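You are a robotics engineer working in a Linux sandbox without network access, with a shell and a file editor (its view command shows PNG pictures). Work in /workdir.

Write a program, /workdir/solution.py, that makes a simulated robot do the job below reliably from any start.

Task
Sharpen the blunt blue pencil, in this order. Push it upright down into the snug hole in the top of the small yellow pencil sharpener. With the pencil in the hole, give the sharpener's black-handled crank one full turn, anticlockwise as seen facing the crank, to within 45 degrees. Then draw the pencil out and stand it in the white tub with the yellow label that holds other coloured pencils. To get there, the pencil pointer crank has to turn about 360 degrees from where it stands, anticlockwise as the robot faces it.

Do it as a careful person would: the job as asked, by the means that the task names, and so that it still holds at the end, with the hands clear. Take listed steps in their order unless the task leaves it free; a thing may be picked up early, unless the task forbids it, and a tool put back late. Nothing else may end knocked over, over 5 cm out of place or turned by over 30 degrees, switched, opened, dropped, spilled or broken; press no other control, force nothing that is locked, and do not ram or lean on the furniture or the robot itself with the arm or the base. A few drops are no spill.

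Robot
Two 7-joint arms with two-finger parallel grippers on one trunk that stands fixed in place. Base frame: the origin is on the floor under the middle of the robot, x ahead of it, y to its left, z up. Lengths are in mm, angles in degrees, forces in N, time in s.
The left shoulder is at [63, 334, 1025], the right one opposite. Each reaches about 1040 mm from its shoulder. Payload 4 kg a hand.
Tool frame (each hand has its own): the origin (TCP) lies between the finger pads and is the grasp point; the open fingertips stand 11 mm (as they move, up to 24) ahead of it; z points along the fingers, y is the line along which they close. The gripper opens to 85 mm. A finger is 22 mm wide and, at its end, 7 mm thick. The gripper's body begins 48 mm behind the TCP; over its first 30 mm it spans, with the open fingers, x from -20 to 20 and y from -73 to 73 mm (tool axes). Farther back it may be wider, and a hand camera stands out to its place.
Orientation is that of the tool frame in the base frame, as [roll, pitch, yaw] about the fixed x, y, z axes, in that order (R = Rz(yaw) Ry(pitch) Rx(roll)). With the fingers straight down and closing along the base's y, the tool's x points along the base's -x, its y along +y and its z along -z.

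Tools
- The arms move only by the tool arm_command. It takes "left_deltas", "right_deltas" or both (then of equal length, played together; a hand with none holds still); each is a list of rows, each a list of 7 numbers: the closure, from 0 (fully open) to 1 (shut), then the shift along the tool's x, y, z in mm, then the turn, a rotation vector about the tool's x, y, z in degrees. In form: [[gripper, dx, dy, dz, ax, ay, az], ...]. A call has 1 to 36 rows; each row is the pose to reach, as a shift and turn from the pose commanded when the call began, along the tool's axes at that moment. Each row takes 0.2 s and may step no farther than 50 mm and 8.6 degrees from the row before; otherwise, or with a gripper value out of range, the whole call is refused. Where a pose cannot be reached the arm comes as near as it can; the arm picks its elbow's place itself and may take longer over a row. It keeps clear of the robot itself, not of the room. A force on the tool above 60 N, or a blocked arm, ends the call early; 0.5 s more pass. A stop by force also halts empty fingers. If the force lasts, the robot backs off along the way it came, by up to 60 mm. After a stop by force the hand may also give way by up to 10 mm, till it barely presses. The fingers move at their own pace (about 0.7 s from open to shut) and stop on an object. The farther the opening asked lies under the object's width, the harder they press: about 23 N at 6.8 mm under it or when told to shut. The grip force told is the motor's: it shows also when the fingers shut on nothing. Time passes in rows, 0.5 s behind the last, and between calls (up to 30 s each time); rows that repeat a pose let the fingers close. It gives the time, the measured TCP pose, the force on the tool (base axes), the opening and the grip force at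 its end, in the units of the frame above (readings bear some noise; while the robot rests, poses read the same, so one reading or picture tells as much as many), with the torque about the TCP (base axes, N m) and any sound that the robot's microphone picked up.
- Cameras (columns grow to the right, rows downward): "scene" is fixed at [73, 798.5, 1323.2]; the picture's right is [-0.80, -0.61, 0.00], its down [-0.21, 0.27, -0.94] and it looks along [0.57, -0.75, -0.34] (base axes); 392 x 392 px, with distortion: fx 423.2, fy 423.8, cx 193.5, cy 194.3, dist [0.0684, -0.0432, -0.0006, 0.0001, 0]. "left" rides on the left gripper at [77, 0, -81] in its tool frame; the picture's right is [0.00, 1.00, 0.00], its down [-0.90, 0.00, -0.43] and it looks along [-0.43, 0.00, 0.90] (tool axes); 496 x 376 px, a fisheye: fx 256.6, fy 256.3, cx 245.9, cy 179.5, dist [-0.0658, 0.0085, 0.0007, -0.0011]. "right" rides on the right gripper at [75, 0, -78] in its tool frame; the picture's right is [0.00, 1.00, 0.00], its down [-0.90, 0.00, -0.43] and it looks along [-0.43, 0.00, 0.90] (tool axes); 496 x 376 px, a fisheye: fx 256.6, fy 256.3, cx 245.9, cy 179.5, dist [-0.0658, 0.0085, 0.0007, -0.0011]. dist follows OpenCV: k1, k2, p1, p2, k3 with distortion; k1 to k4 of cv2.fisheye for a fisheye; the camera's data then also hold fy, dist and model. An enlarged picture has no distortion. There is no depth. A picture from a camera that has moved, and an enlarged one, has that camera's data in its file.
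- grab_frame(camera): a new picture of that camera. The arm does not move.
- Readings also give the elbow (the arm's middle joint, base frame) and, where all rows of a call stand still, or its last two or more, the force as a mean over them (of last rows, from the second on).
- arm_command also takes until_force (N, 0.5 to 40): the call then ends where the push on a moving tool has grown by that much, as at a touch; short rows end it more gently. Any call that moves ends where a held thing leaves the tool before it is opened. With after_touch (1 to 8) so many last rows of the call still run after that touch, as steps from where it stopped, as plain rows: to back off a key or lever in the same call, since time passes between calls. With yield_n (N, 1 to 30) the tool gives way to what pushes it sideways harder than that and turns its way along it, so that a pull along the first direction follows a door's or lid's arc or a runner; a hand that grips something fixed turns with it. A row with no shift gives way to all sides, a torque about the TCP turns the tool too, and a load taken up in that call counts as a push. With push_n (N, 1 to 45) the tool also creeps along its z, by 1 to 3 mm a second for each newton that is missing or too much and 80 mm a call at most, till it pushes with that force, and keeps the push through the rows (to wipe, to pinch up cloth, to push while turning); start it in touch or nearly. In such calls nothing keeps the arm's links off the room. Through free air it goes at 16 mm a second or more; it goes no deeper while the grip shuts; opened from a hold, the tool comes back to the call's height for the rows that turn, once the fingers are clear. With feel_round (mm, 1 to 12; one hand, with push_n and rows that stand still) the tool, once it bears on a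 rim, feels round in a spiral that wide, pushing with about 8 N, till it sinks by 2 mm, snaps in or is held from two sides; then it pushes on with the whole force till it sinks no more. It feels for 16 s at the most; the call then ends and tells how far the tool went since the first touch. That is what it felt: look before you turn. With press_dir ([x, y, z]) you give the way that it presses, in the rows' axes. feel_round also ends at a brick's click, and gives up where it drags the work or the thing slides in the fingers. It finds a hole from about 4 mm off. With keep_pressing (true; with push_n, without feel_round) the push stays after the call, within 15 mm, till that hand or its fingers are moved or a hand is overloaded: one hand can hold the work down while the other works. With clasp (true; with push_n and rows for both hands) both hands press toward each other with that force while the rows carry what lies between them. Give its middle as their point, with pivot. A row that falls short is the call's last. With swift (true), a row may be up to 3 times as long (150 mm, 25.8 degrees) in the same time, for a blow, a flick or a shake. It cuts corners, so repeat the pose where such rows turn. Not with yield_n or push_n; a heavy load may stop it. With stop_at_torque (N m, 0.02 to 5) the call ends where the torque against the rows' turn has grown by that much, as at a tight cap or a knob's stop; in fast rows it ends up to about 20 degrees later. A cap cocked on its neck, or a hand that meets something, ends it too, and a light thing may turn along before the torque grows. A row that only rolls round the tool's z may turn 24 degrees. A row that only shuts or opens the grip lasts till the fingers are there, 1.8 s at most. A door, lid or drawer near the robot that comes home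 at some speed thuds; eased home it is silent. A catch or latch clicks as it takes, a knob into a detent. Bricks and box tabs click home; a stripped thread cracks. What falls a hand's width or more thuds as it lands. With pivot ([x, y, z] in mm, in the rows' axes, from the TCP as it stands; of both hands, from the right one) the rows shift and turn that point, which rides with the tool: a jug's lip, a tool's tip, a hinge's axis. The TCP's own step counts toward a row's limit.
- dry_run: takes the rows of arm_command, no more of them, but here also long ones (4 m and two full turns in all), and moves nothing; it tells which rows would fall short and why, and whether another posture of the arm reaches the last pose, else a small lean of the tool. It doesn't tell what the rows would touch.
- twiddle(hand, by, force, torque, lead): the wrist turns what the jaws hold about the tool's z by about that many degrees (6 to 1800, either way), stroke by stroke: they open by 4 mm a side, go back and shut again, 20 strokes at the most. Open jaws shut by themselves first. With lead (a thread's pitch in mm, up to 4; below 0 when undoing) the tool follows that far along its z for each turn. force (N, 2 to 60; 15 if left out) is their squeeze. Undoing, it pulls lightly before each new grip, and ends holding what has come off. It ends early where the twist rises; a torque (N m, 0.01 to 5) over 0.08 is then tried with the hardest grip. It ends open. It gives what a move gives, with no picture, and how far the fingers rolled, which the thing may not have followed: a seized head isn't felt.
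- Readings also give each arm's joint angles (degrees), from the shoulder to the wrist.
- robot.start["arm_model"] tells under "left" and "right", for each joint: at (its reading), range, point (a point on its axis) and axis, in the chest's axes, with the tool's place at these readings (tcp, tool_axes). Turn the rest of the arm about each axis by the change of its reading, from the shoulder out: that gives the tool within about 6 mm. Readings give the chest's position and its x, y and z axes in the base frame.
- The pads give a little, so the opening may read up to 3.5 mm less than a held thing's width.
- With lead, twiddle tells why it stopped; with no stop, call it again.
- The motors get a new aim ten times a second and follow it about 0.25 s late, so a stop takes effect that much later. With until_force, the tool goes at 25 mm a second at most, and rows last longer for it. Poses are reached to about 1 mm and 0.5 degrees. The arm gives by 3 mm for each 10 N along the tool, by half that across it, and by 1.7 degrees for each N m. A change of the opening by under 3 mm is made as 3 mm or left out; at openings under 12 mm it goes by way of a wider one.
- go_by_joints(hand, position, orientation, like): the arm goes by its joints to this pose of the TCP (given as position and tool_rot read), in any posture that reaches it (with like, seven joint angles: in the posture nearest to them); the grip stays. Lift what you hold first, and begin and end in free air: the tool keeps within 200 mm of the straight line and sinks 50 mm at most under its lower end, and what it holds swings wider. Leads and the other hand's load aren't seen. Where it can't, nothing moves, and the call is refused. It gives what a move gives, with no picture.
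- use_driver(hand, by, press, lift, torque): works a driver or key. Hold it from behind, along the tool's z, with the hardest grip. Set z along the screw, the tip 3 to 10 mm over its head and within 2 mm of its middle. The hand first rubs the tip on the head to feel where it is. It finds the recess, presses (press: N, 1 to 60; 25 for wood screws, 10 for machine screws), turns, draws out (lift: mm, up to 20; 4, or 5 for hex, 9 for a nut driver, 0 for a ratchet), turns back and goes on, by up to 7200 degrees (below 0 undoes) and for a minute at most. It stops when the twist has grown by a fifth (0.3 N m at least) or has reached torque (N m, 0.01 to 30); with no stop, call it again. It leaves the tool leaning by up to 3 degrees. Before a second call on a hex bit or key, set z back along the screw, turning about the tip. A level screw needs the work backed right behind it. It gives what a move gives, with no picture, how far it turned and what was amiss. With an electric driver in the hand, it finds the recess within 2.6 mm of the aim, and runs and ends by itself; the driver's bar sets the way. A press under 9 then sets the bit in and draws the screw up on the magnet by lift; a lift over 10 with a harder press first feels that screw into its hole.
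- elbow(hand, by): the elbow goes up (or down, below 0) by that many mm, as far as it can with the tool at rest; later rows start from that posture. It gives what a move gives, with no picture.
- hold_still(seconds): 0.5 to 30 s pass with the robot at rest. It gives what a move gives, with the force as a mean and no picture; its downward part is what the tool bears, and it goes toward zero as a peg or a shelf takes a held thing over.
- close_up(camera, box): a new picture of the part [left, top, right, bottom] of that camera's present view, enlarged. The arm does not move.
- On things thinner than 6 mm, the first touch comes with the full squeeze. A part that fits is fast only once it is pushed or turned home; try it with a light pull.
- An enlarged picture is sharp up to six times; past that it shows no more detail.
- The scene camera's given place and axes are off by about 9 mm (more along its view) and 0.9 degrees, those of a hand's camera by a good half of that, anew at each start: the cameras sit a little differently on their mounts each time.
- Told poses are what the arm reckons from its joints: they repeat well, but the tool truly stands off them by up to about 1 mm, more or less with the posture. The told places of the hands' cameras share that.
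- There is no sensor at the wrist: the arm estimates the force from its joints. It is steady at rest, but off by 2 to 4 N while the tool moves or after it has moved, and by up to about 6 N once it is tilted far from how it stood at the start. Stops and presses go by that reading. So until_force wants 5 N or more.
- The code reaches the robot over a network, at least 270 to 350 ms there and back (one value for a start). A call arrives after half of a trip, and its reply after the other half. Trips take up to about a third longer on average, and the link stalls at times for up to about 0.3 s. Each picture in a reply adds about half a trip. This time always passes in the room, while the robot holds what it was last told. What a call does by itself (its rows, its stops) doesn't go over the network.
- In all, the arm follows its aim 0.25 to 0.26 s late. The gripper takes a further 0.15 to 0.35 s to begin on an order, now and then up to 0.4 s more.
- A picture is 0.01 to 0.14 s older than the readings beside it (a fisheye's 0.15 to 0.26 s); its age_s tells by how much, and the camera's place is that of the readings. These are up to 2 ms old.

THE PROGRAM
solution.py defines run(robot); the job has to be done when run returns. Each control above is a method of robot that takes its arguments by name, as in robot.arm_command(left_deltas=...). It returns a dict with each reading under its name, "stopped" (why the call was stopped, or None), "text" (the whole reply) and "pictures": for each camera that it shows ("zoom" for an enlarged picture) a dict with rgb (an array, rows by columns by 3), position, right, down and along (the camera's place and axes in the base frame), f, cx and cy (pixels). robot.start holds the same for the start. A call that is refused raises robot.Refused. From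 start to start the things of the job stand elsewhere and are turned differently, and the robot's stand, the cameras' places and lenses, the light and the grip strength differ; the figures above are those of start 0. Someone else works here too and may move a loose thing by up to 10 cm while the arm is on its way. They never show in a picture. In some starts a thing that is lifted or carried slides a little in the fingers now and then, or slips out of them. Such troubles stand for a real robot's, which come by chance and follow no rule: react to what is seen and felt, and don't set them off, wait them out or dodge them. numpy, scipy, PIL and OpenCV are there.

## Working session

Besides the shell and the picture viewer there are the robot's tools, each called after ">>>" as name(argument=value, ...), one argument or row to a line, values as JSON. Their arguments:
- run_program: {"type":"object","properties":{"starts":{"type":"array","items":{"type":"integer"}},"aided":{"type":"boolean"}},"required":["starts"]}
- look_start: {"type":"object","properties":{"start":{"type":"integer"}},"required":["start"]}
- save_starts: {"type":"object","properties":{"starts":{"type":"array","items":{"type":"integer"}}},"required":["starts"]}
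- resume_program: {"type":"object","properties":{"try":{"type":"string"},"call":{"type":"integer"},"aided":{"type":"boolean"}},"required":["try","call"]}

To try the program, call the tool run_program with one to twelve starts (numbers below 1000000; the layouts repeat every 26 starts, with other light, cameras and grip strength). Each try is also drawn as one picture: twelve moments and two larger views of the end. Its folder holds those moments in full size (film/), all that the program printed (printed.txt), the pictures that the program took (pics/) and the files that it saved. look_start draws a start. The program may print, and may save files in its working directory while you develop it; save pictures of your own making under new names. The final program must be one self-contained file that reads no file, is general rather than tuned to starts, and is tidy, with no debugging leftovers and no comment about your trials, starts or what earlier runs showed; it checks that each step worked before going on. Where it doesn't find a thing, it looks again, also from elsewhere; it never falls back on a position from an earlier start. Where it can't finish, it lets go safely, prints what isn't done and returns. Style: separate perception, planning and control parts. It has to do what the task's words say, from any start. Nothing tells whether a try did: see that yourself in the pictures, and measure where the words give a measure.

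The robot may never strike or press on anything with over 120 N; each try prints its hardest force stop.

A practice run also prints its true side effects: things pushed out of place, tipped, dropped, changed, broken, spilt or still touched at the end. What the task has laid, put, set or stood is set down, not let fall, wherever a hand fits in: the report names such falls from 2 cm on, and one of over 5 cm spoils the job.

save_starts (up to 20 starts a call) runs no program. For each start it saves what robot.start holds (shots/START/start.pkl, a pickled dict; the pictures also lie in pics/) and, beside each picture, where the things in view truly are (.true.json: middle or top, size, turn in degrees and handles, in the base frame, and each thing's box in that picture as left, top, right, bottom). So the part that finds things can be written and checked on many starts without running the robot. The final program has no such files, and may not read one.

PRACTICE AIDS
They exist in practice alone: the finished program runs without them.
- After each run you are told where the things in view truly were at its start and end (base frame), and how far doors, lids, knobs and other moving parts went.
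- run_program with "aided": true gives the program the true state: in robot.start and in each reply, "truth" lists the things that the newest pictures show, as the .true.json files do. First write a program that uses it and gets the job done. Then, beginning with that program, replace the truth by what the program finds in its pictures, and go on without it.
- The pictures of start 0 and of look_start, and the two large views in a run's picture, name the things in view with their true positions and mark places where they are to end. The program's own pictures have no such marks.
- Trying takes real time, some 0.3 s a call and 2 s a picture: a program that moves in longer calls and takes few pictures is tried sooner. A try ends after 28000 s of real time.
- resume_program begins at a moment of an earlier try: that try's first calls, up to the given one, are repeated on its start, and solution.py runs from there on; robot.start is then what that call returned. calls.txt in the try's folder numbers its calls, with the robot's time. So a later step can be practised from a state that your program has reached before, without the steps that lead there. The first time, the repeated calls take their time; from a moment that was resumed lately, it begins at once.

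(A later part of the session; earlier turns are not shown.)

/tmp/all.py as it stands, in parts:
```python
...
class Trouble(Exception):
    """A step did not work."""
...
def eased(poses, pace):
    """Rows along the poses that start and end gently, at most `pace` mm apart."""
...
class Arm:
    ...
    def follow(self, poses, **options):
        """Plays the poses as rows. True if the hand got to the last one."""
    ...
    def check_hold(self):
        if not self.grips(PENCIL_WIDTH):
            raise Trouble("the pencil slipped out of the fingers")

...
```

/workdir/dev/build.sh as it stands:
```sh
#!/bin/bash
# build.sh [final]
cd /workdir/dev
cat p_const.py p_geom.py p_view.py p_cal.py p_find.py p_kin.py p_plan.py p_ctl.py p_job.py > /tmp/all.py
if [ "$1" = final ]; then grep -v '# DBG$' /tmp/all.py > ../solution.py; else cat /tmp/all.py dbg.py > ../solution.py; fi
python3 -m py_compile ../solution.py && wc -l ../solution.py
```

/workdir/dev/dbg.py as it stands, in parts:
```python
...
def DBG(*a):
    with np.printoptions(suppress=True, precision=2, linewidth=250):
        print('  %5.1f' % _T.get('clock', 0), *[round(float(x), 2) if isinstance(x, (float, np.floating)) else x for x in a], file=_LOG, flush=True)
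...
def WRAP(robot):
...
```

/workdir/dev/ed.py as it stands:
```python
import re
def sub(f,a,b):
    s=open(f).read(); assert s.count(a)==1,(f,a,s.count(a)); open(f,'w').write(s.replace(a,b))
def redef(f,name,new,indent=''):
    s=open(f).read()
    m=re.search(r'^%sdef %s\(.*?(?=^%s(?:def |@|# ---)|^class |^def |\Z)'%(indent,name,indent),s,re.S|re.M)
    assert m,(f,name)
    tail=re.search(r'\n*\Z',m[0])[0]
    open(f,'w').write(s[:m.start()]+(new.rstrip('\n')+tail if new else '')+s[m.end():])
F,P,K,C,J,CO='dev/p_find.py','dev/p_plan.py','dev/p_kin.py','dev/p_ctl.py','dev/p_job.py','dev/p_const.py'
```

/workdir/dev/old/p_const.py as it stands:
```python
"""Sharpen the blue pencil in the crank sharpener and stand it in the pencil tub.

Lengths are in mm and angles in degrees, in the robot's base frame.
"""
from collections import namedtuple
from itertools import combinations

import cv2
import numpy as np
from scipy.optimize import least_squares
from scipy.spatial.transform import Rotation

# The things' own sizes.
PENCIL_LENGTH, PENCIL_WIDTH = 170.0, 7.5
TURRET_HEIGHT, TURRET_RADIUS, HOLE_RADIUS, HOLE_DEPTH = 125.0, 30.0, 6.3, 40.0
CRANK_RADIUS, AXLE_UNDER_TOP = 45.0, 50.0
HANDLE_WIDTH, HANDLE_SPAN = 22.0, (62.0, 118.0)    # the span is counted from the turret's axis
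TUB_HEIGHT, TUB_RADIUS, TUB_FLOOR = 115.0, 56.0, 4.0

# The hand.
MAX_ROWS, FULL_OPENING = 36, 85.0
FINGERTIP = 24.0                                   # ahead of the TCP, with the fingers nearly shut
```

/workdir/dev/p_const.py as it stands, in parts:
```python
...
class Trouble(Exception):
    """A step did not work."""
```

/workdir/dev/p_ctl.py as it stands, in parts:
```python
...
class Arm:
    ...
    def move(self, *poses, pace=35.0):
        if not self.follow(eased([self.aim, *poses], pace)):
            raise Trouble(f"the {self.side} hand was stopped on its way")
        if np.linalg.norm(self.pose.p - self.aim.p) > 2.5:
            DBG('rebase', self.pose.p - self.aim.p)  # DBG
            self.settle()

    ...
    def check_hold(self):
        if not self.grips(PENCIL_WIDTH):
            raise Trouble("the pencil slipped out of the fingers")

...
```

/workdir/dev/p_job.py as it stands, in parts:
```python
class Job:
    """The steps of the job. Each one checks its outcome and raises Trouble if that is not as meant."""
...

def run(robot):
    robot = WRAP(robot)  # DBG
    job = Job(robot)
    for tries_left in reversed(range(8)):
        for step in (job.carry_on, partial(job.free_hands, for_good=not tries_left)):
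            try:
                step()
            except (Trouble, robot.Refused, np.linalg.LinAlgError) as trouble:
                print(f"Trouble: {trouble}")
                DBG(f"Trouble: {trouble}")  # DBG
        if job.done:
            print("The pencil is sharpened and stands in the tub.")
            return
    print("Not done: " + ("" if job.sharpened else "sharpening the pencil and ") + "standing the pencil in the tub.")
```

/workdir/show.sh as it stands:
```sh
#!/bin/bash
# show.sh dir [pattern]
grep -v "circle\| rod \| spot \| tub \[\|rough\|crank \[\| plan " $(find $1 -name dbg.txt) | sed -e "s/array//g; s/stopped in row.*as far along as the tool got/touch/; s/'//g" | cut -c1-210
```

```bash
cd /workdir && ./show.sh runs/023_start4 | head -150 | cut -c1-190
```

```text
   16.6 cal [ -1.15   4.16 -19.57  -0.19  -0.07  -0.83 782.29] 806 1744 0.7 [260, 230, 241, 297, 341, 375]
   38.6 cal [  1.16   2.37   2.23   0.4   -0.09  -0.1  780.85] 1262 2157 0.39 [358, 268, 307, 330, 432, 462]
   43.2 JOINTS right [50.9  3.1 64.  94.8 -9.3 59.7 15.6] [-9.44  2.84 -0.66 93.48 -4.3  59.01 10.23]
   59.7 TUB [ 695.04 -491.56  896.57] | true {centre: [698.0, -492.0, 838.0], tilt: 0, foot_top_z: [780.0, 895.0]}
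   76.5 HOLE [668.05  -0.07 905.36] | true {top: [670.0, 0.0, 865.0]}
   76.5 STANDING None | true {centre: [750.0, 335.0, 783.0], tilt: 90, foot_top_z: [780.0, 787.0]}
   76.5 CRANK 0.2 0.0 | true {centre: [598.0, 0.0, 887.0], now: 0.0}
   81.8 JOINTS right [-38.    4.2 -31.2  92.5  -1.3  59.1   7.4] [-9.44  2.84 -0.66 93.48 -4.3  59.01 10.23]
  103.6 LYING Rod(a=([745.49, 249.32, 785.32]), b=([744.73, 419.32, 785.32])) | true {centre: [750.0, 335.0, 783.0], tilt: 90, foot_top_z: [780.0, 787.0]}
  103.6 pick left 9.2 [745.08 341.32 806.62] [ 0.  0. -1.] [ 0. -1.  0.] Rod(a=([92. , -0. , 21.3]), b=([-78. ,  -0. ,  21.3]))
  109.8 AGAIN Rod(a=([749.43, 249.34, 785.36]), b=([748.76, 419.34, 785.36])) | true {centre: [750.0, 335.0, 783.0], tilt: 90, foot_top_z: [780.0, 787.0]}
  119.0 stop left touch [749.6 341.5 802.9] [0.7, -0.2, 3.1]
  120.3 touch [749.7 341.5 802.9] [749.07 341.34 806.66]
  123.7 width 8.1
  123.7 pinched Rod(a=([93.5 ,  0.  , 17.98]), b=([-76.5 ,   0.  ,  18.27]))
  141.1 JOINTS at hover [ -15.2   52.7  -31.2  104.2 -112.5   56.1  -13.5]
  150.0 HELD [-4.36 -1.22 32.13] [ 0.01 -0.01  1.  ] [-1.88 -2.13  0.1 ] | true {centre: [666.0, -2.0, 1022.0], tilt: 1, foot_top_z: [937.0, 1107.0]}
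  159.6 HELD [ 0.64 -0.06 18.69] [-0.  0.  1.] [ 2.51 -0.96  0.19] | true {centre: [670.0, 0.0, 1009.0], tilt: 0, foot_top_z: [924.0, 1094.0]}
  165.3 rebase [-2.08  1.42 -0.01]
  168.3 ON TOP 93.16
  195.0 HOLE [668.05  -0.07 905.36] | true {top: [670.0, 0.0, 865.0]}
  195.0 STANDING Rod(a=([668.  ,  15.85, 903.85]), b=([ 667.94,   15.66, 1070.13])) | true {centre: [669.0, 15.0, 990.0], tilt: 0, foot_top_z: [905.0, 1075.0]}
  195.0 CRANK -0.01 -0.2 | true {centre: [598.0, 0.0, 887.0], now: 0.0}
  195.0 Trouble: the pencil does not stand in the hole
  206.3 TUB [ 694.95 -491.67  896.57] | true {centre: [698.0, -492.0, 838.0], tilt: 0, foot_top_z: [780.0, 895.0]}
  223.0 HOLE [668.05  -0.07 905.36] | true {top: [670.0, 0.0, 865.0]}
  223.0 STANDING Rod(a=([667.82,  15.78, 903.71]), b=([ 667.73,   15.62, 1070.2 ])) | true {centre: [669.0, 15.0, 990.0], tilt: 0, foot_top_z: [905.0, 1075.0]}
  223.0 CRANK -0.11 -0.31 | true {centre: [598.0, 0.0, 887.0], now: 0.0}
  234.6 width 6.7
  244.1 stop right stopped in row 11 (right hand): the held thing left the tool; the commanded pose is now the measured one [ 686.4 -113.2 1115.3] [0.7, 1.1, -1.1]
  245.4 Trouble: the right hand was stopped on its way
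  261.5 TUB [ 695.23 -491.77  896.57] | true {centre: [698.0, -492.0, 838.0], tilt: 0, foot_top_z: [780.0, 895.0]}
  278.2 HOLE [668.05  -0.07 905.36] | true {top: [670.0, 0.0, 865.0]}
  278.2 STANDING None | true {centre: [695.0, -206.0, 783.0], tilt: 90, foot_top_z: [778.0, 789.0]}
  278.2 CRANK 0.06 -0.14 | true {centre: [598.0, 0.0, 887.0], now: 0.0}
  291.9 LYING Rod(a=([ 694.93, -119.19,  785.32]), b=([ 691.82, -289.16,  785.32])) | true {centre: [695.0, -206.0, 783.0], tilt: 90, foot_top_z: [778.0, 789.0]}
  291.9 pick right 39.2 [ 693.25 -211.17  806.62] [ 0.  0. -1.] [0.02 1.   0.  ] Rod(a=([92. ,  0. , 21.3]), b=([-78. ,   0. ,  21.3]))
  297.4 AGAIN Rod(a=([ 695.24, -119.19,  785.32]), b=([ 691.98, -289.16,  785.32])) | true {centre: [695.0, -206.0, 783.0], tilt: 90, foot_top_z: [778.0, 789.0]}
  306.4 stop right touch [ 694.1 -211.   804.4] [-0.4, -0.4, 1.7]
  307.8 touch [ 694.3 -210.9  804.4] [ 693.48 -211.18  806.62]
  311.3 width 8.1
  311.3 pinched Rod(a=([91.  , -0.  , 19.79]), b=([-78.99,  -0.  ,  19.2 ]))
  328.4 JOINTS at hover [ -12.6   51.6  -27.1  104.6 -114.2   58.7  -13.8]
  337.3 HELD [-0.87  1.29 32.65] [0.   0.01 1.  ] [-0.62  0.46  0.87] | true {centre: [669.0, 0.0, 1021.0], tilt: 0, foot_top_z: [936.0, 1106.0]}
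  346.8 HELD [-0.18  0.11 16.88] [ 0. -0.  1.] [ 0.13 -0.82 -0.45] | true {centre: [669.0, -1.0, 1007.0], tilt: 1, foot_top_z: [922.0, 1092.0]}
  354.8 stop right touch [659.2 -19.  956.6] [1.4, -0.5, -0.1]
  356.2 DEPTH 40.1 | true {centre: [669.0, -2.0, 950.0], tilt: 1, foot_top_z: [865.0, 1035.0]}
  387.2 HOLE [668.05  -0.07 905.36] | true {top: [670.0, 0.0, 865.0]}
  387.2 STANDING Rod(a=([668.57,   0.1 , 913.3 ]), b=([ 668.55,   -0.23, 1035.25])) | true {centre: [670.0, -1.0, 950.0], tilt: 0, foot_top_z: [865.0, 1035.0]}
  387.2 CRANK -0.15 -0.35 | true {centre: [598.0, 0.0, 887.0], now: 0.0}
  393.0 TUB [ 695.29 -491.57  896.57] | true {centre: [698.0, -492.0, 838.0], tilt: 0, foot_top_z: [780.0, 895.0]}
  393.0 cranking right [574.22  -0.2  904.09] [ 0.77  0.   -0.64]
  413.4 crank 44.33 26.4 [1.0, 1.3, -0.5] [-1.21 -0.37 -0.93]
  419.5 crank 138.64 21.5 [-0.2, 6.2, 4.0] [-0.91  4.56  5.27]
  425.9 crank 223.02 26.4 [0.8, 3.8, 0.5] [-1.02  0.1   0.21]
  432.1 crank 317.33 21.5 [-1.6, 3.2, -14.1] [-1.72  1.38 -3.99]
  438.6 crank 362.0 26.4 [0.4, 1.0, -1.1] [-0.82 -0.04  0.33]
  458.2 HOLE [668.05  -0.07 905.36] | true {top: [670.0, 0.0, 865.0]}
  458.2 STANDING Rod(a=([668.75,  -0.04, 913.47]), b=([ 668.69,   -0.42, 1035.35])) | true {centre: [670.0, -1.0, 950.0], tilt: 0, foot_top_z: [865.0, 1035.0]}
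  458.2 CRANK -1.28 358.52 | true {centre: [598.0, -1.0, 887.0], now: 358.8}
  469.2 width 7.2
  475.4 TUB SHIFTED [-67.49 -51.36   0.  ]
  475.4 standing [ 628.32 -537.95  785.57] [0.04 0.34 0.94] [ 0.47 -0.17 -0.87]
  479.3 stop right stopped in row 12 (right hand): the held thing left the tool; the commanded pose is now the measured one [ 700.5 -200.3 1136.5] [-0.4, 0.8, -1.5]
  480.7 Trouble: the right hand was stopped on its way
  500.1 TUB [ 695.28 -491.6   896.57] | true {centre: [698.0, -492.0, 838.0], tilt: 0, foot_top_z: [780.0, 895.0]}
  517.4 HOLE [668.05  -0.07 905.36] | true {top: [670.0, 0.0, 865.0]}
  517.4 STANDING None | true {centre: [735.0, -265.0, 783.0], tilt: 90, foot_top_z: [780.0, 787.0]}
  517.4 CRANK -1.18 358.62 | true {centre: [598.0, -1.0, 887.0], now: 358.8}
  530.4 LYING Rod(a=([ 711.15, -182.15,  785.32]), b=([ 754.58, -346.51,  785.32])) | true {centre: [735.0, -265.0, 783.0], tilt: 90, foot_top_z: [780.0, 787.0]}
  530.4 pick right 39.2 [ 734.66 -271.1   806.62] [ 0.  0. -1.] [-0.26  0.97  0.  ] Rod(a=([92. ,  0. , 21.3]), b=([-78. ,   0. ,  21.3]))
  536.4 AGAIN Rod(a=([ 712.11, -181.9 ,  785.33]), b=([ 755.47, -346.28,  785.33])) | true {centre: [735.0, -265.0, 783.0], tilt: 90, foot_top_z: [780.0, 787.0]}
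  545.7 stop right touch [ 735.8 -270.5  804.2] [-0.9, 0.0, 1.7]
  547.1 touch [ 736.1 -270.4  804.3] [ 735.58 -270.86  806.63]
  550.6 width 8.1
  550.6 pinched Rod(a=([91.51, -0.  , 19.97]), b=([-78.49,  -0.  ,  19.97]))
  568.9 JOINTS at hover [ -21.4   57.   -41.9  104.1 -110.8   48.4   -8.9]
  577.6 HELD [-1.26 -0.05 32.69] [0.01 0.   1.  ] [-0.33  0.32  0.36] | true {centre: [669.0, 0.0, 1022.0], tilt: 0, foot_top_z: [937.0, 1107.0]}
  587.3 HELD [ 0.01 -0.07 18.34] [0. 0. 1.] [0.53 0.7  0.16] | true {centre: [669.0, -1.0, 1008.0], tilt: 0, foot_top_z: [923.0, 1093.0]}
  595.4 stop right touch [658.6 -18.4 956.5] [0.6, -0.3, -0.3]
  596.8 DEPTH 39.2 | true {centre: [669.0, -1.0, 950.0], tilt: 0, foot_top_z: [865.0, 1035.0]}
  628.0 HOLE [668.05  -0.07 905.36] | true {top: [670.0, 0.0, 865.0]}
  628.0 STANDING Rod(a=([667.85,  -0.25, 913.5 ]), b=([ 667.77,   -0.51, 1035.33])) | true {centre: [669.0, -1.0, 950.0], tilt: 0, foot_top_z: [865.0, 1035.0]}
  628.0 CRANK -1.11 358.7 | true {centre: [598.0, -1.0, 887.0], now: 358.8}
  639.2 width 7.2
  645.3 standing [ 695.81 -486.63  785.57] [0.04 0.34 0.94] [ 0.49 -0.12 -0.87]
  648.4 stop right stopped in row 9 (right hand): the held thing left the tool; the commanded pose is now the measured one [ 689.8 -137.8 1137.2] [-0.5, 1.5, -0.2]
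  649.8 Trouble: the right hand was stopped on its way
  666.3 TUB [ 695.35 -491.57  896.57] | true {centre: [698.0, -492.0, 838.0], tilt: 0, foot_top_z: [780.0, 895.0]}
  683.2 HOLE [668.05  -0.07 905.36] | true {top: [670.0, 0.0, 865.0]}
  683.2 STANDING None | true {centre: [734.0, -199.0, 783.0], tilt: 90, foot_top_z: [778.0, 789.0]}
  683.2 CRANK -1.13 358.68 | true {centre: [598.0, -1.0, 887.0], now: 358.8}
  697.1 LYING Rod(a=([ 709.75, -116.86,  785.32]), b=([ 756.06, -280.43,  785.32])) | true {centre: [734.0, -199.0, 783.0], tilt: 90, foot_top_z: [778.0, 789.0]}
  697.1 pick right 39.2 [ 734.81 -205.38  806.62] [ 0.  0. -1.] [-0.27  0.96  0.  ] Rod(a=([92. , -0. , 21.3]), b=([-78. ,  -0. ,  21.3]))
  703.0 AGAIN Rod(a=([ 709.96, -116.8 ,  785.32]), b=([ 755.87, -280.48,  785.32])) | true {centre: [734.0, -199.0, 783.0], tilt: 90, foot_top_z: [778.0, 789.0]}
  712.1 stop right touch [ 735.  -205.8  804.2] [-0.1, -0.2, 2.8]
  713.5 touch [ 735.2 -205.7  804.2] [ 734.82 -205.38  806.62]
  717.1 width 8.1
  717.1 pinched Rod(a=([92.51,  0.  , 20.14]), b=([-77.49,   0.  ,  19.84]))
  722.0 stop right stopped in row 7 (right hand): the held thing left the tool; the commanded pose is now the measured one [ 735.1 -205.4  926.5] [-0.5, -0.6, 0.5]
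  723.3 Trouble: the right hand was stopped on its way
  740.4 TUB [ 695.2  -491.78  896.57] | true {centre: [698.0, -492.0, 838.0], tilt: 0, foot_top_z: [780.0, 895.0]}
  756.9 HOLE [668.05  -0.07 905.36] | true {top: [670.0, 0.0, 865.0]}
  756.9 STANDING None | true {centre: [736.0, -198.0, 783.0], tilt: 90, foot_top_z: [778.0, 789.0]}
  756.9 CRANK -1.27 358.54 | true {centre: [598.0, -1.0, 887.0], now: 358.8}
  770.7 LYING Rod(a=([ 711.07, -114.08,  785.32]), b=([ 757.58, -277.59,  785.32])) | true {centre: [736.0, -198.0, 783.0], tilt: 90, foot_top_z: [778.0, 789.0]}
  770.7 pick right 39.2 [ 736.24 -202.57  806.62] [ 0.  0. -1.] [-0.27  0.96  0.  ] Rod(a=([92. , -0. , 21.3]), b=([-78. ,  -0. ,  21.3]))
  776.4 AGAIN Rod(a=([ 710.97, -114.11,  785.32]), b=([ 757.53, -277.6 ,  785.32])) | true {centre: [736.0, -198.0, 783.0], tilt: 90, foot_top_z: [778.0, 789.0]}
  785.5 stop right touch [ 736.1 -202.8  804.3] [-0.7, 0.0, 1.8]
  786.8 touch [ 736.2 -202.7  804.3] [ 736.16 -202.59  806.62]
  790.3 width 8.1
  790.3 pinched Rod(a=([91.51, -0.  , 19.82]), b=([-78.49,  -0.  ,  20.12]))
  800.0 stop right stopped in row 14 (right hand): the held thing left the tool; the commanded pose is now the measured one [ 686.8 -180.8  977.2] [-0.5, -0.7, -0.3]
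  801.4 Trouble: the right hand was stopped on its way
  817.5 TUB [ 695.41 -491.45  896.57] | true {centre: [698.0, -492.0, 838.0], tilt: 0, foot_top_z: [780.0, 895.0]}
  834.1 HOLE [668.05  -0.07 905.36] | true {top: [670.0, 0.0, 865.0]}
  834.1 STANDING None | true {centre: [692.0, -164.0, 783.0], tilt: 90, foot_top_z: [780.0, 787.0]}
  834.1 CRANK -0.99 358.81 | true {centre: [598.0, -1.0, 887.0], now: 358.8}
  847.8 LYING Rod(a=([739.76, -92.3 , 785.32]), b=([ 640.99, -230.67,  785.32])) | true {centre: [692.0, -164.0, 783.0], tilt: 90, foot_top_z: [780.0, 787.0]}
  847.8 pick right 39.2 [ 686.31 -167.18  806.62] [ 0.  0. -1.] [0.58 0.81 0.  ] Rod(a=([92. ,  0. , 21.3]), b=([-78. ,  -0. ,  21.3]))
  852.6 AGAIN Rod(a=([740.16, -92.59, 785.32]), b=([ 641.23, -230.84,  785.32])) | true {centre: [692.0, -164.0, 783.0], tilt: 90, foot_top_z: [780.0, 787.0]}
  861.7 stop right touch [ 686.5 -167.8  804.2] [-0.1, 0.4, 1.5]
  863.1 touch [ 686.7 -167.7  804.2] [ 686.63 -167.41  806.62]
  866.4 width 8.1
  866.4 pinched Rod(a=([91.  ,  0.  , 19.33]), b=([-79.  ,   0.  ,  19.04]))
  882.8 JOINTS at hover [ -14.5   52.6  -30.   104.1 -112.9   56.8  -13.7]
  891.3 HELD [-2.33 -1.22 30.83] [0.01 0.   1.  ] [-1.47 -1.83 -0.86] | true {centre: [668.0, -2.0, 1020.0], tilt: 0, foot_top_z: [935.0, 1105.0]}
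  900.9 HELD [-0.36  0.15 18.17] [0.01 0.   1.  ] [ 0.64 -0.19  0.28] | true {centre: [669.0, -1.0, 1008.0], tilt: 0, foot_top_z: [923.0, 1093.0]}
  908.9 stop right touch [660.3 -15.9 957.7] [1.1, 0.3, 0.6]
  910.2 DEPTH 39.54 | true {centre: [669.0, -1.0, 950.0], tilt: 0, foot_top_z: [865.0, 1035.0]}
  941.2 HOLE [668.05  -0.07 905.36] | true {top: [670.0, 0.0, 865.0]}
  941.2 STANDING Rod(a=([669.99,   1.8 , 910.84]), b=([ 673.26,    3.69, 1035.43])) | true {centre: [672.0, 1.0, 950.0], tilt: 2, foot_top_z: [865.0, 1035.0]}
  941.2 CRANK -1.09 358.71 | true {centre: [598.0, -1.0, 887.0], now: 358.8}
  952.3 width 8.1
  958.4 standing [ 695.94 -486.48  785.57] [0.04 0.34 0.94] [ 0.49 -0.12 -0.87]
  963.7 stop right stopped in row 20 (right hand): the held thing left the tool; the commanded pose is now the measured one [ 699.1 -350.7 1133.8] [0.5, 1.4, -1.6]
  965.1 Trouble: the right hand was stopped on its way
  980.5 TUB [ 695.09 -491.7   896.57] | true {centre: [698.0, -492.0, 838.0], tilt: 0, foot_top_z: [780.0, 895.0]}
  997.3 HOLE [668.05  -0.07 905.36] | true {top: [670.0, 0.0, 865.0]}
  997.3 STANDING None | true {centre: [727.0, -438.0, 784.0], tilt: 90, foot_top_z: [779.0, 788.0]}
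  997.3 CRANK -1.31 358.49 | true {centre: [598.0, -1.0, 887.0], now: 358.8}
  1011.0 LYING Rod(a=([ 693.6 , -358.45,  785.32]), b=([ 758.32, -515.65,  785.32])) | true {centre: [727.0, -438.0, 784.0], tilt: 90, foot_top_z: [779.0, 788.0]}
  1011.0 pick right 100.3 [ 707.49 -392.19  808.6 ] [ 0.1  -0.24 -0.97] [-0.37  0.89 -0.26] Rod(a=([-122.94,   -0.  ,   57.04]), b=([41.27, -0.  , 13.04]))
  1017.4 AGAIN Rod(a=([ 759.12, -515.32,  785.33]), b=([ 693.9 , -358.33,  785.32])) | true {centre: [727.0, -438.0, 784.0], tilt: 90, foot_top_z: [779.0, 788.0]}
  1026.4 stop right touch [ 708.2 -392.4  806.3] [-0.7, 0.6, 1.0]
  1027.8 touch [ 708.4 -392.3  806.3] [ 708.04 -391.96  808.6 ]
  1031.4 width 6.7
  1031.4 pinched Rod(a=([-121.69,    0.  ,   54.29]), b=([42.6 ,  0.  , 10.58]))
  1045.3 JOINTS at hover [-28.8  50.4 -59.7  99.  -84.1  18.8 138.8]
  1053.8 HELD [ 3.16  7.93 29.05] [-0.02 -0.05  1.  ] [ 3.47  8.32 -1.89] | true {centre: [671.0, 3.0, 1019.0], tilt: 177, foot_top_z: [933.0, 1104.0]}
```

View /workdir/runs/023_start4/film.png

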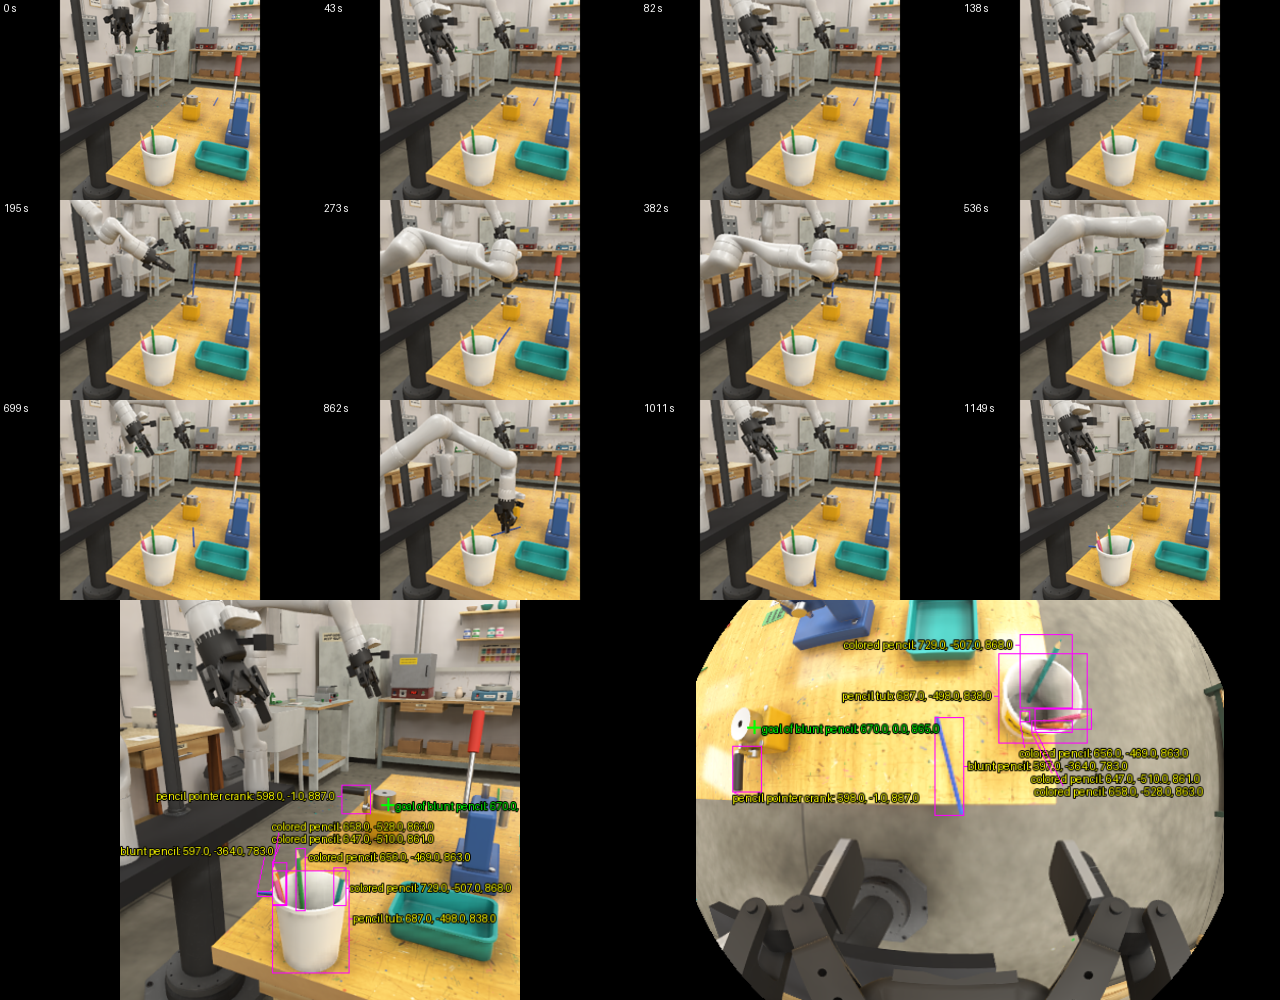

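```bash
cd /workdir && ./show.sh runs/023_start4 | tail -n +151 | cut -c1-220; echo; for d in runs/01[5-8]_* runs/021_* runs/023_*; do echo -n "$(basename $d):$(grep -c 'left the tool' $d/dbg.txt)/$(grep -c ' width ' $d/dbg.txt) "; done
```

```text
  1063.2 HELD [ 0.11  1.26 18.02] [-0.   -0.01  1.  ] [0.13 0.42 0.28] | true {centre: [669.0, 0.0, 1008.0], tilt: 179, foot_top_z: [923.0, 1093.0]}
  1072.3 HELD [-0.37 -0.31 17.96] [0. 0. 1.] [ 0.   -0.98  0.38] | true {centre: [669.0, -1.0, 1008.0], tilt: 180, foot_top_z: [923.0, 1093.0]}
  1080.2 stop right touch [ 657.9  -19.2 1001.1] [0.1, 0.0, 0.2]
  1081.6 DEPTH 40.29 | true {centre: [669.0, -1.0, 950.0], tilt: 180, foot_top_z: [865.0, 1035.0]}
  1112.4 HOLE [668.05  -0.07 905.36] | true {top: [670.0, 0.0, 865.0]}
  1112.4 STANDING Rod(a=([668.11,  -0.58, 913.91]), b=([ 668.  ,   -0.82, 1035.48])) | true {centre: [669.0, -2.0, 950.0], tilt: 180, foot_top_z: [865.0, 1035.0]}
  1112.4 CRANK -1.29 358.52 | true {centre: [598.0, -1.0, 887.0], now: 358.8}
  1123.3 width 8.1
  1129.5 standing [ 695.61 -486.73  785.57] [0.04 0.34 0.94] [ 0.49 -0.12 -0.87]
  1135.1 stop right stopped in row 21 (right hand): the held thing left the tool; the commanded pose is now the measured one [ 699.4 -376.9 1134.3] [-0.6, 1.9, -0.5]
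  1136.5 Trouble: the right hand was stopped on its way

015_start5:/ 016_start10:/ 016_start11:/ 016_start13:/ 016_start14:/ 016_start15:/ 016_start17:/ 017_start13:/ 017_start16:/ 017_start19:/ 017_start20:/ 018_start21:2/5 018_start22:0/2 018_start23:1/4 018_start25:1/3 018_start26:0/2 018_start27:0/2 018_start28:0/2 018_start29:0/2 018_start30:0/2 018_start31:1/3 018_start32:2/5 018_start33:0/3 021_start10:0/4 021_start14:1/5 021_start20:0/3 021_start22:0/4 021_start26:0/4 021_start27:0/4 021_start28:0/4 021_start30:0/5 023_start1:0/3 023_start12:0/3 023_start4:7/12 023_start9:0/3 grep: runs/015_start5/dbg.txt: No such file or directory
grep: runs/015_start5/dbg.txt: No such file or directory
grep: runs/016_start10/dbg.txt: No such file or directory
grep: runs/016_start10/dbg.txt: No such file or directory
grep: runs/016_start11/dbg.txt: No such file or directory
grep: runs/016_start11/dbg.txt: No such file or directory
grep: runs/016_start13/dbg.txt: No such file or directory
grep: runs/016_start13/dbg.txt: No such file or directory
grep: runs/016_start14/dbg.txt: No such file or directory
grep: runs/016_start14/dbg.txt: No such file or directory
grep: runs/016_start15/dbg.txt: No such file or directory
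grep: runs/016_start15/dbg.txt: No such file or directory
grep: runs/016_start17/dbg.txt: No such file or directory
grep: runs/016_start17/dbg.txt: No such file or directory
grep: runs/017_start13/dbg.txt: No such file or directory
grep: runs/017_start13/dbg.txt: No such file or directory
grep: runs/017_start16/dbg.txt: No such file or directory
grep: runs/017_start16/dbg.txt: No such file or directory
grep: runs/017_start19/dbg.txt: No such file or directory
grep: runs/017_start19/dbg.txt: No such file or directory
grep: runs/017_start20/dbg.txt: No such file or directory
grep: runs/017_start20/dbg.txt: No such file or directory
```

```bash
cd /workdir && grep -h " FLOOR" runs/018_*/dbg.txt runs/021_*/dbg.txt runs/023_*/dbg.txt | awk '{printf "%s ", $4}'; echo; grep -H "left the tool" runs/018_*/dbg.txt runs/021_*/dbg.txt | sed 's/stopped in//; s/the commanded.*one//' | cut -c1-200
python3 - <<'E'
exec(open('dev/ed.py').read())
sub(CO,'''    """A step did not work."""
''','''    """A step did not work."""


class Slip(Trouble):
    """The pencil has left the fingers."""
''')
sub(C,'''            raise Trouble("the pencil slipped out of the fingers")''','''            raise Slip("the pencil slipped out of the fingers")''')
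sub(C,'''        if not self.follow(eased([self.aim, *poses], pace)):
            raise Trouble''','''        if not self.follow(eased([self.aim, *poses], pace)):
            if self.held:
                self.check_hold()
            raise Trouble''')
s=open(J).read()
s=s[:s.index('def run(robot):')]+'''def trouble_in(robot, step, *arguments):
    """Does the step. Gives what went wrong in it, if anything did."""
    try:
        step(*arguments)
    except (Trouble, robot.Refused, np.linalg.LinAlgError) as trouble:
        print(f"Trouble: {trouble}")
        DBG(f"Trouble: {trouble}")  # DBG
        return trouble
    return None


def run(robot):
    robot = WRAP(robot)  # DBG
    job, patience = Job(robot), 24
    while patience > 0 and not job.done:
        patience -= 1 if isinstance(trouble_in(robot, job.carry_on), Slip) else 3
        trouble_in(robot, job.free_hands, patience <= 0)
    if job.done:
        print("The pencil is sharpened and stands in the tub.")
    else:
        print(f"Not done: {'' if job.sharpened else 'sharpening the pencil and '}standing the pencil in the tub.")
'''
open(J,'w').write(s)
E
dev/build.sh
```

```text
-0.51 -1.63 2.32 1.17 -0.44 3.06 -0.49 1.94 -0.2 0.26 -0.24 -1.3 0.79 -0.43 0.59 -1.11 0.34 0.65 -0.77 -1.26 0.5 1.57 0.35 
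runs/018_start21/dbg.txt:  176.5 stop left  row 4 (left hand): the held thing left the tool;  [635.3 283.4 941. ] [-0.2, -0.9, 0.1]
runs/018_start21/dbg.txt:  261.7 stop left  row 24 (left hand): the held thing left the tool;  [ 639.   173.5 1013.4] [-0.4, 2.6, -0.7]
runs/018_start23/dbg.txt:  175.8 stop left  row 7 (left hand): the held thing left the tool;  [706.1 462.8 920.1] [1.5, 1.7, -0.6]
runs/018_start25/dbg.txt:  136.0 stop left  row 18 (left hand): the held thing left the tool;  [660.8 224.  993.9] [-1.0, 1.2, -1.7]
runs/018_start31/dbg.txt:  123.3 stop left  row 7 (left hand): the held thing left the tool;  [745.7 291.1 909.8] [-1.1, 1.5, 0.9]
runs/018_start32/dbg.txt:  130.8 stop left  row 11 (left hand): the held thing left the tool;  [685.4 278.  968.9] [-0.2, 3.1, -2.0]
runs/018_start32/dbg.txt:  269.0 stop left  row 10 (left hand): the held thing left the tool;  [ 659.1   27.  1029.4] [-4.6, 4.3, -1.0]
runs/021_start14/dbg.txt:  163.5 stop left  row 32 (left hand): the held thing left the tool;  [609.4  19.4 951.6] [-0.3, 0.7, 0.9]
1381 ../solution.py
```

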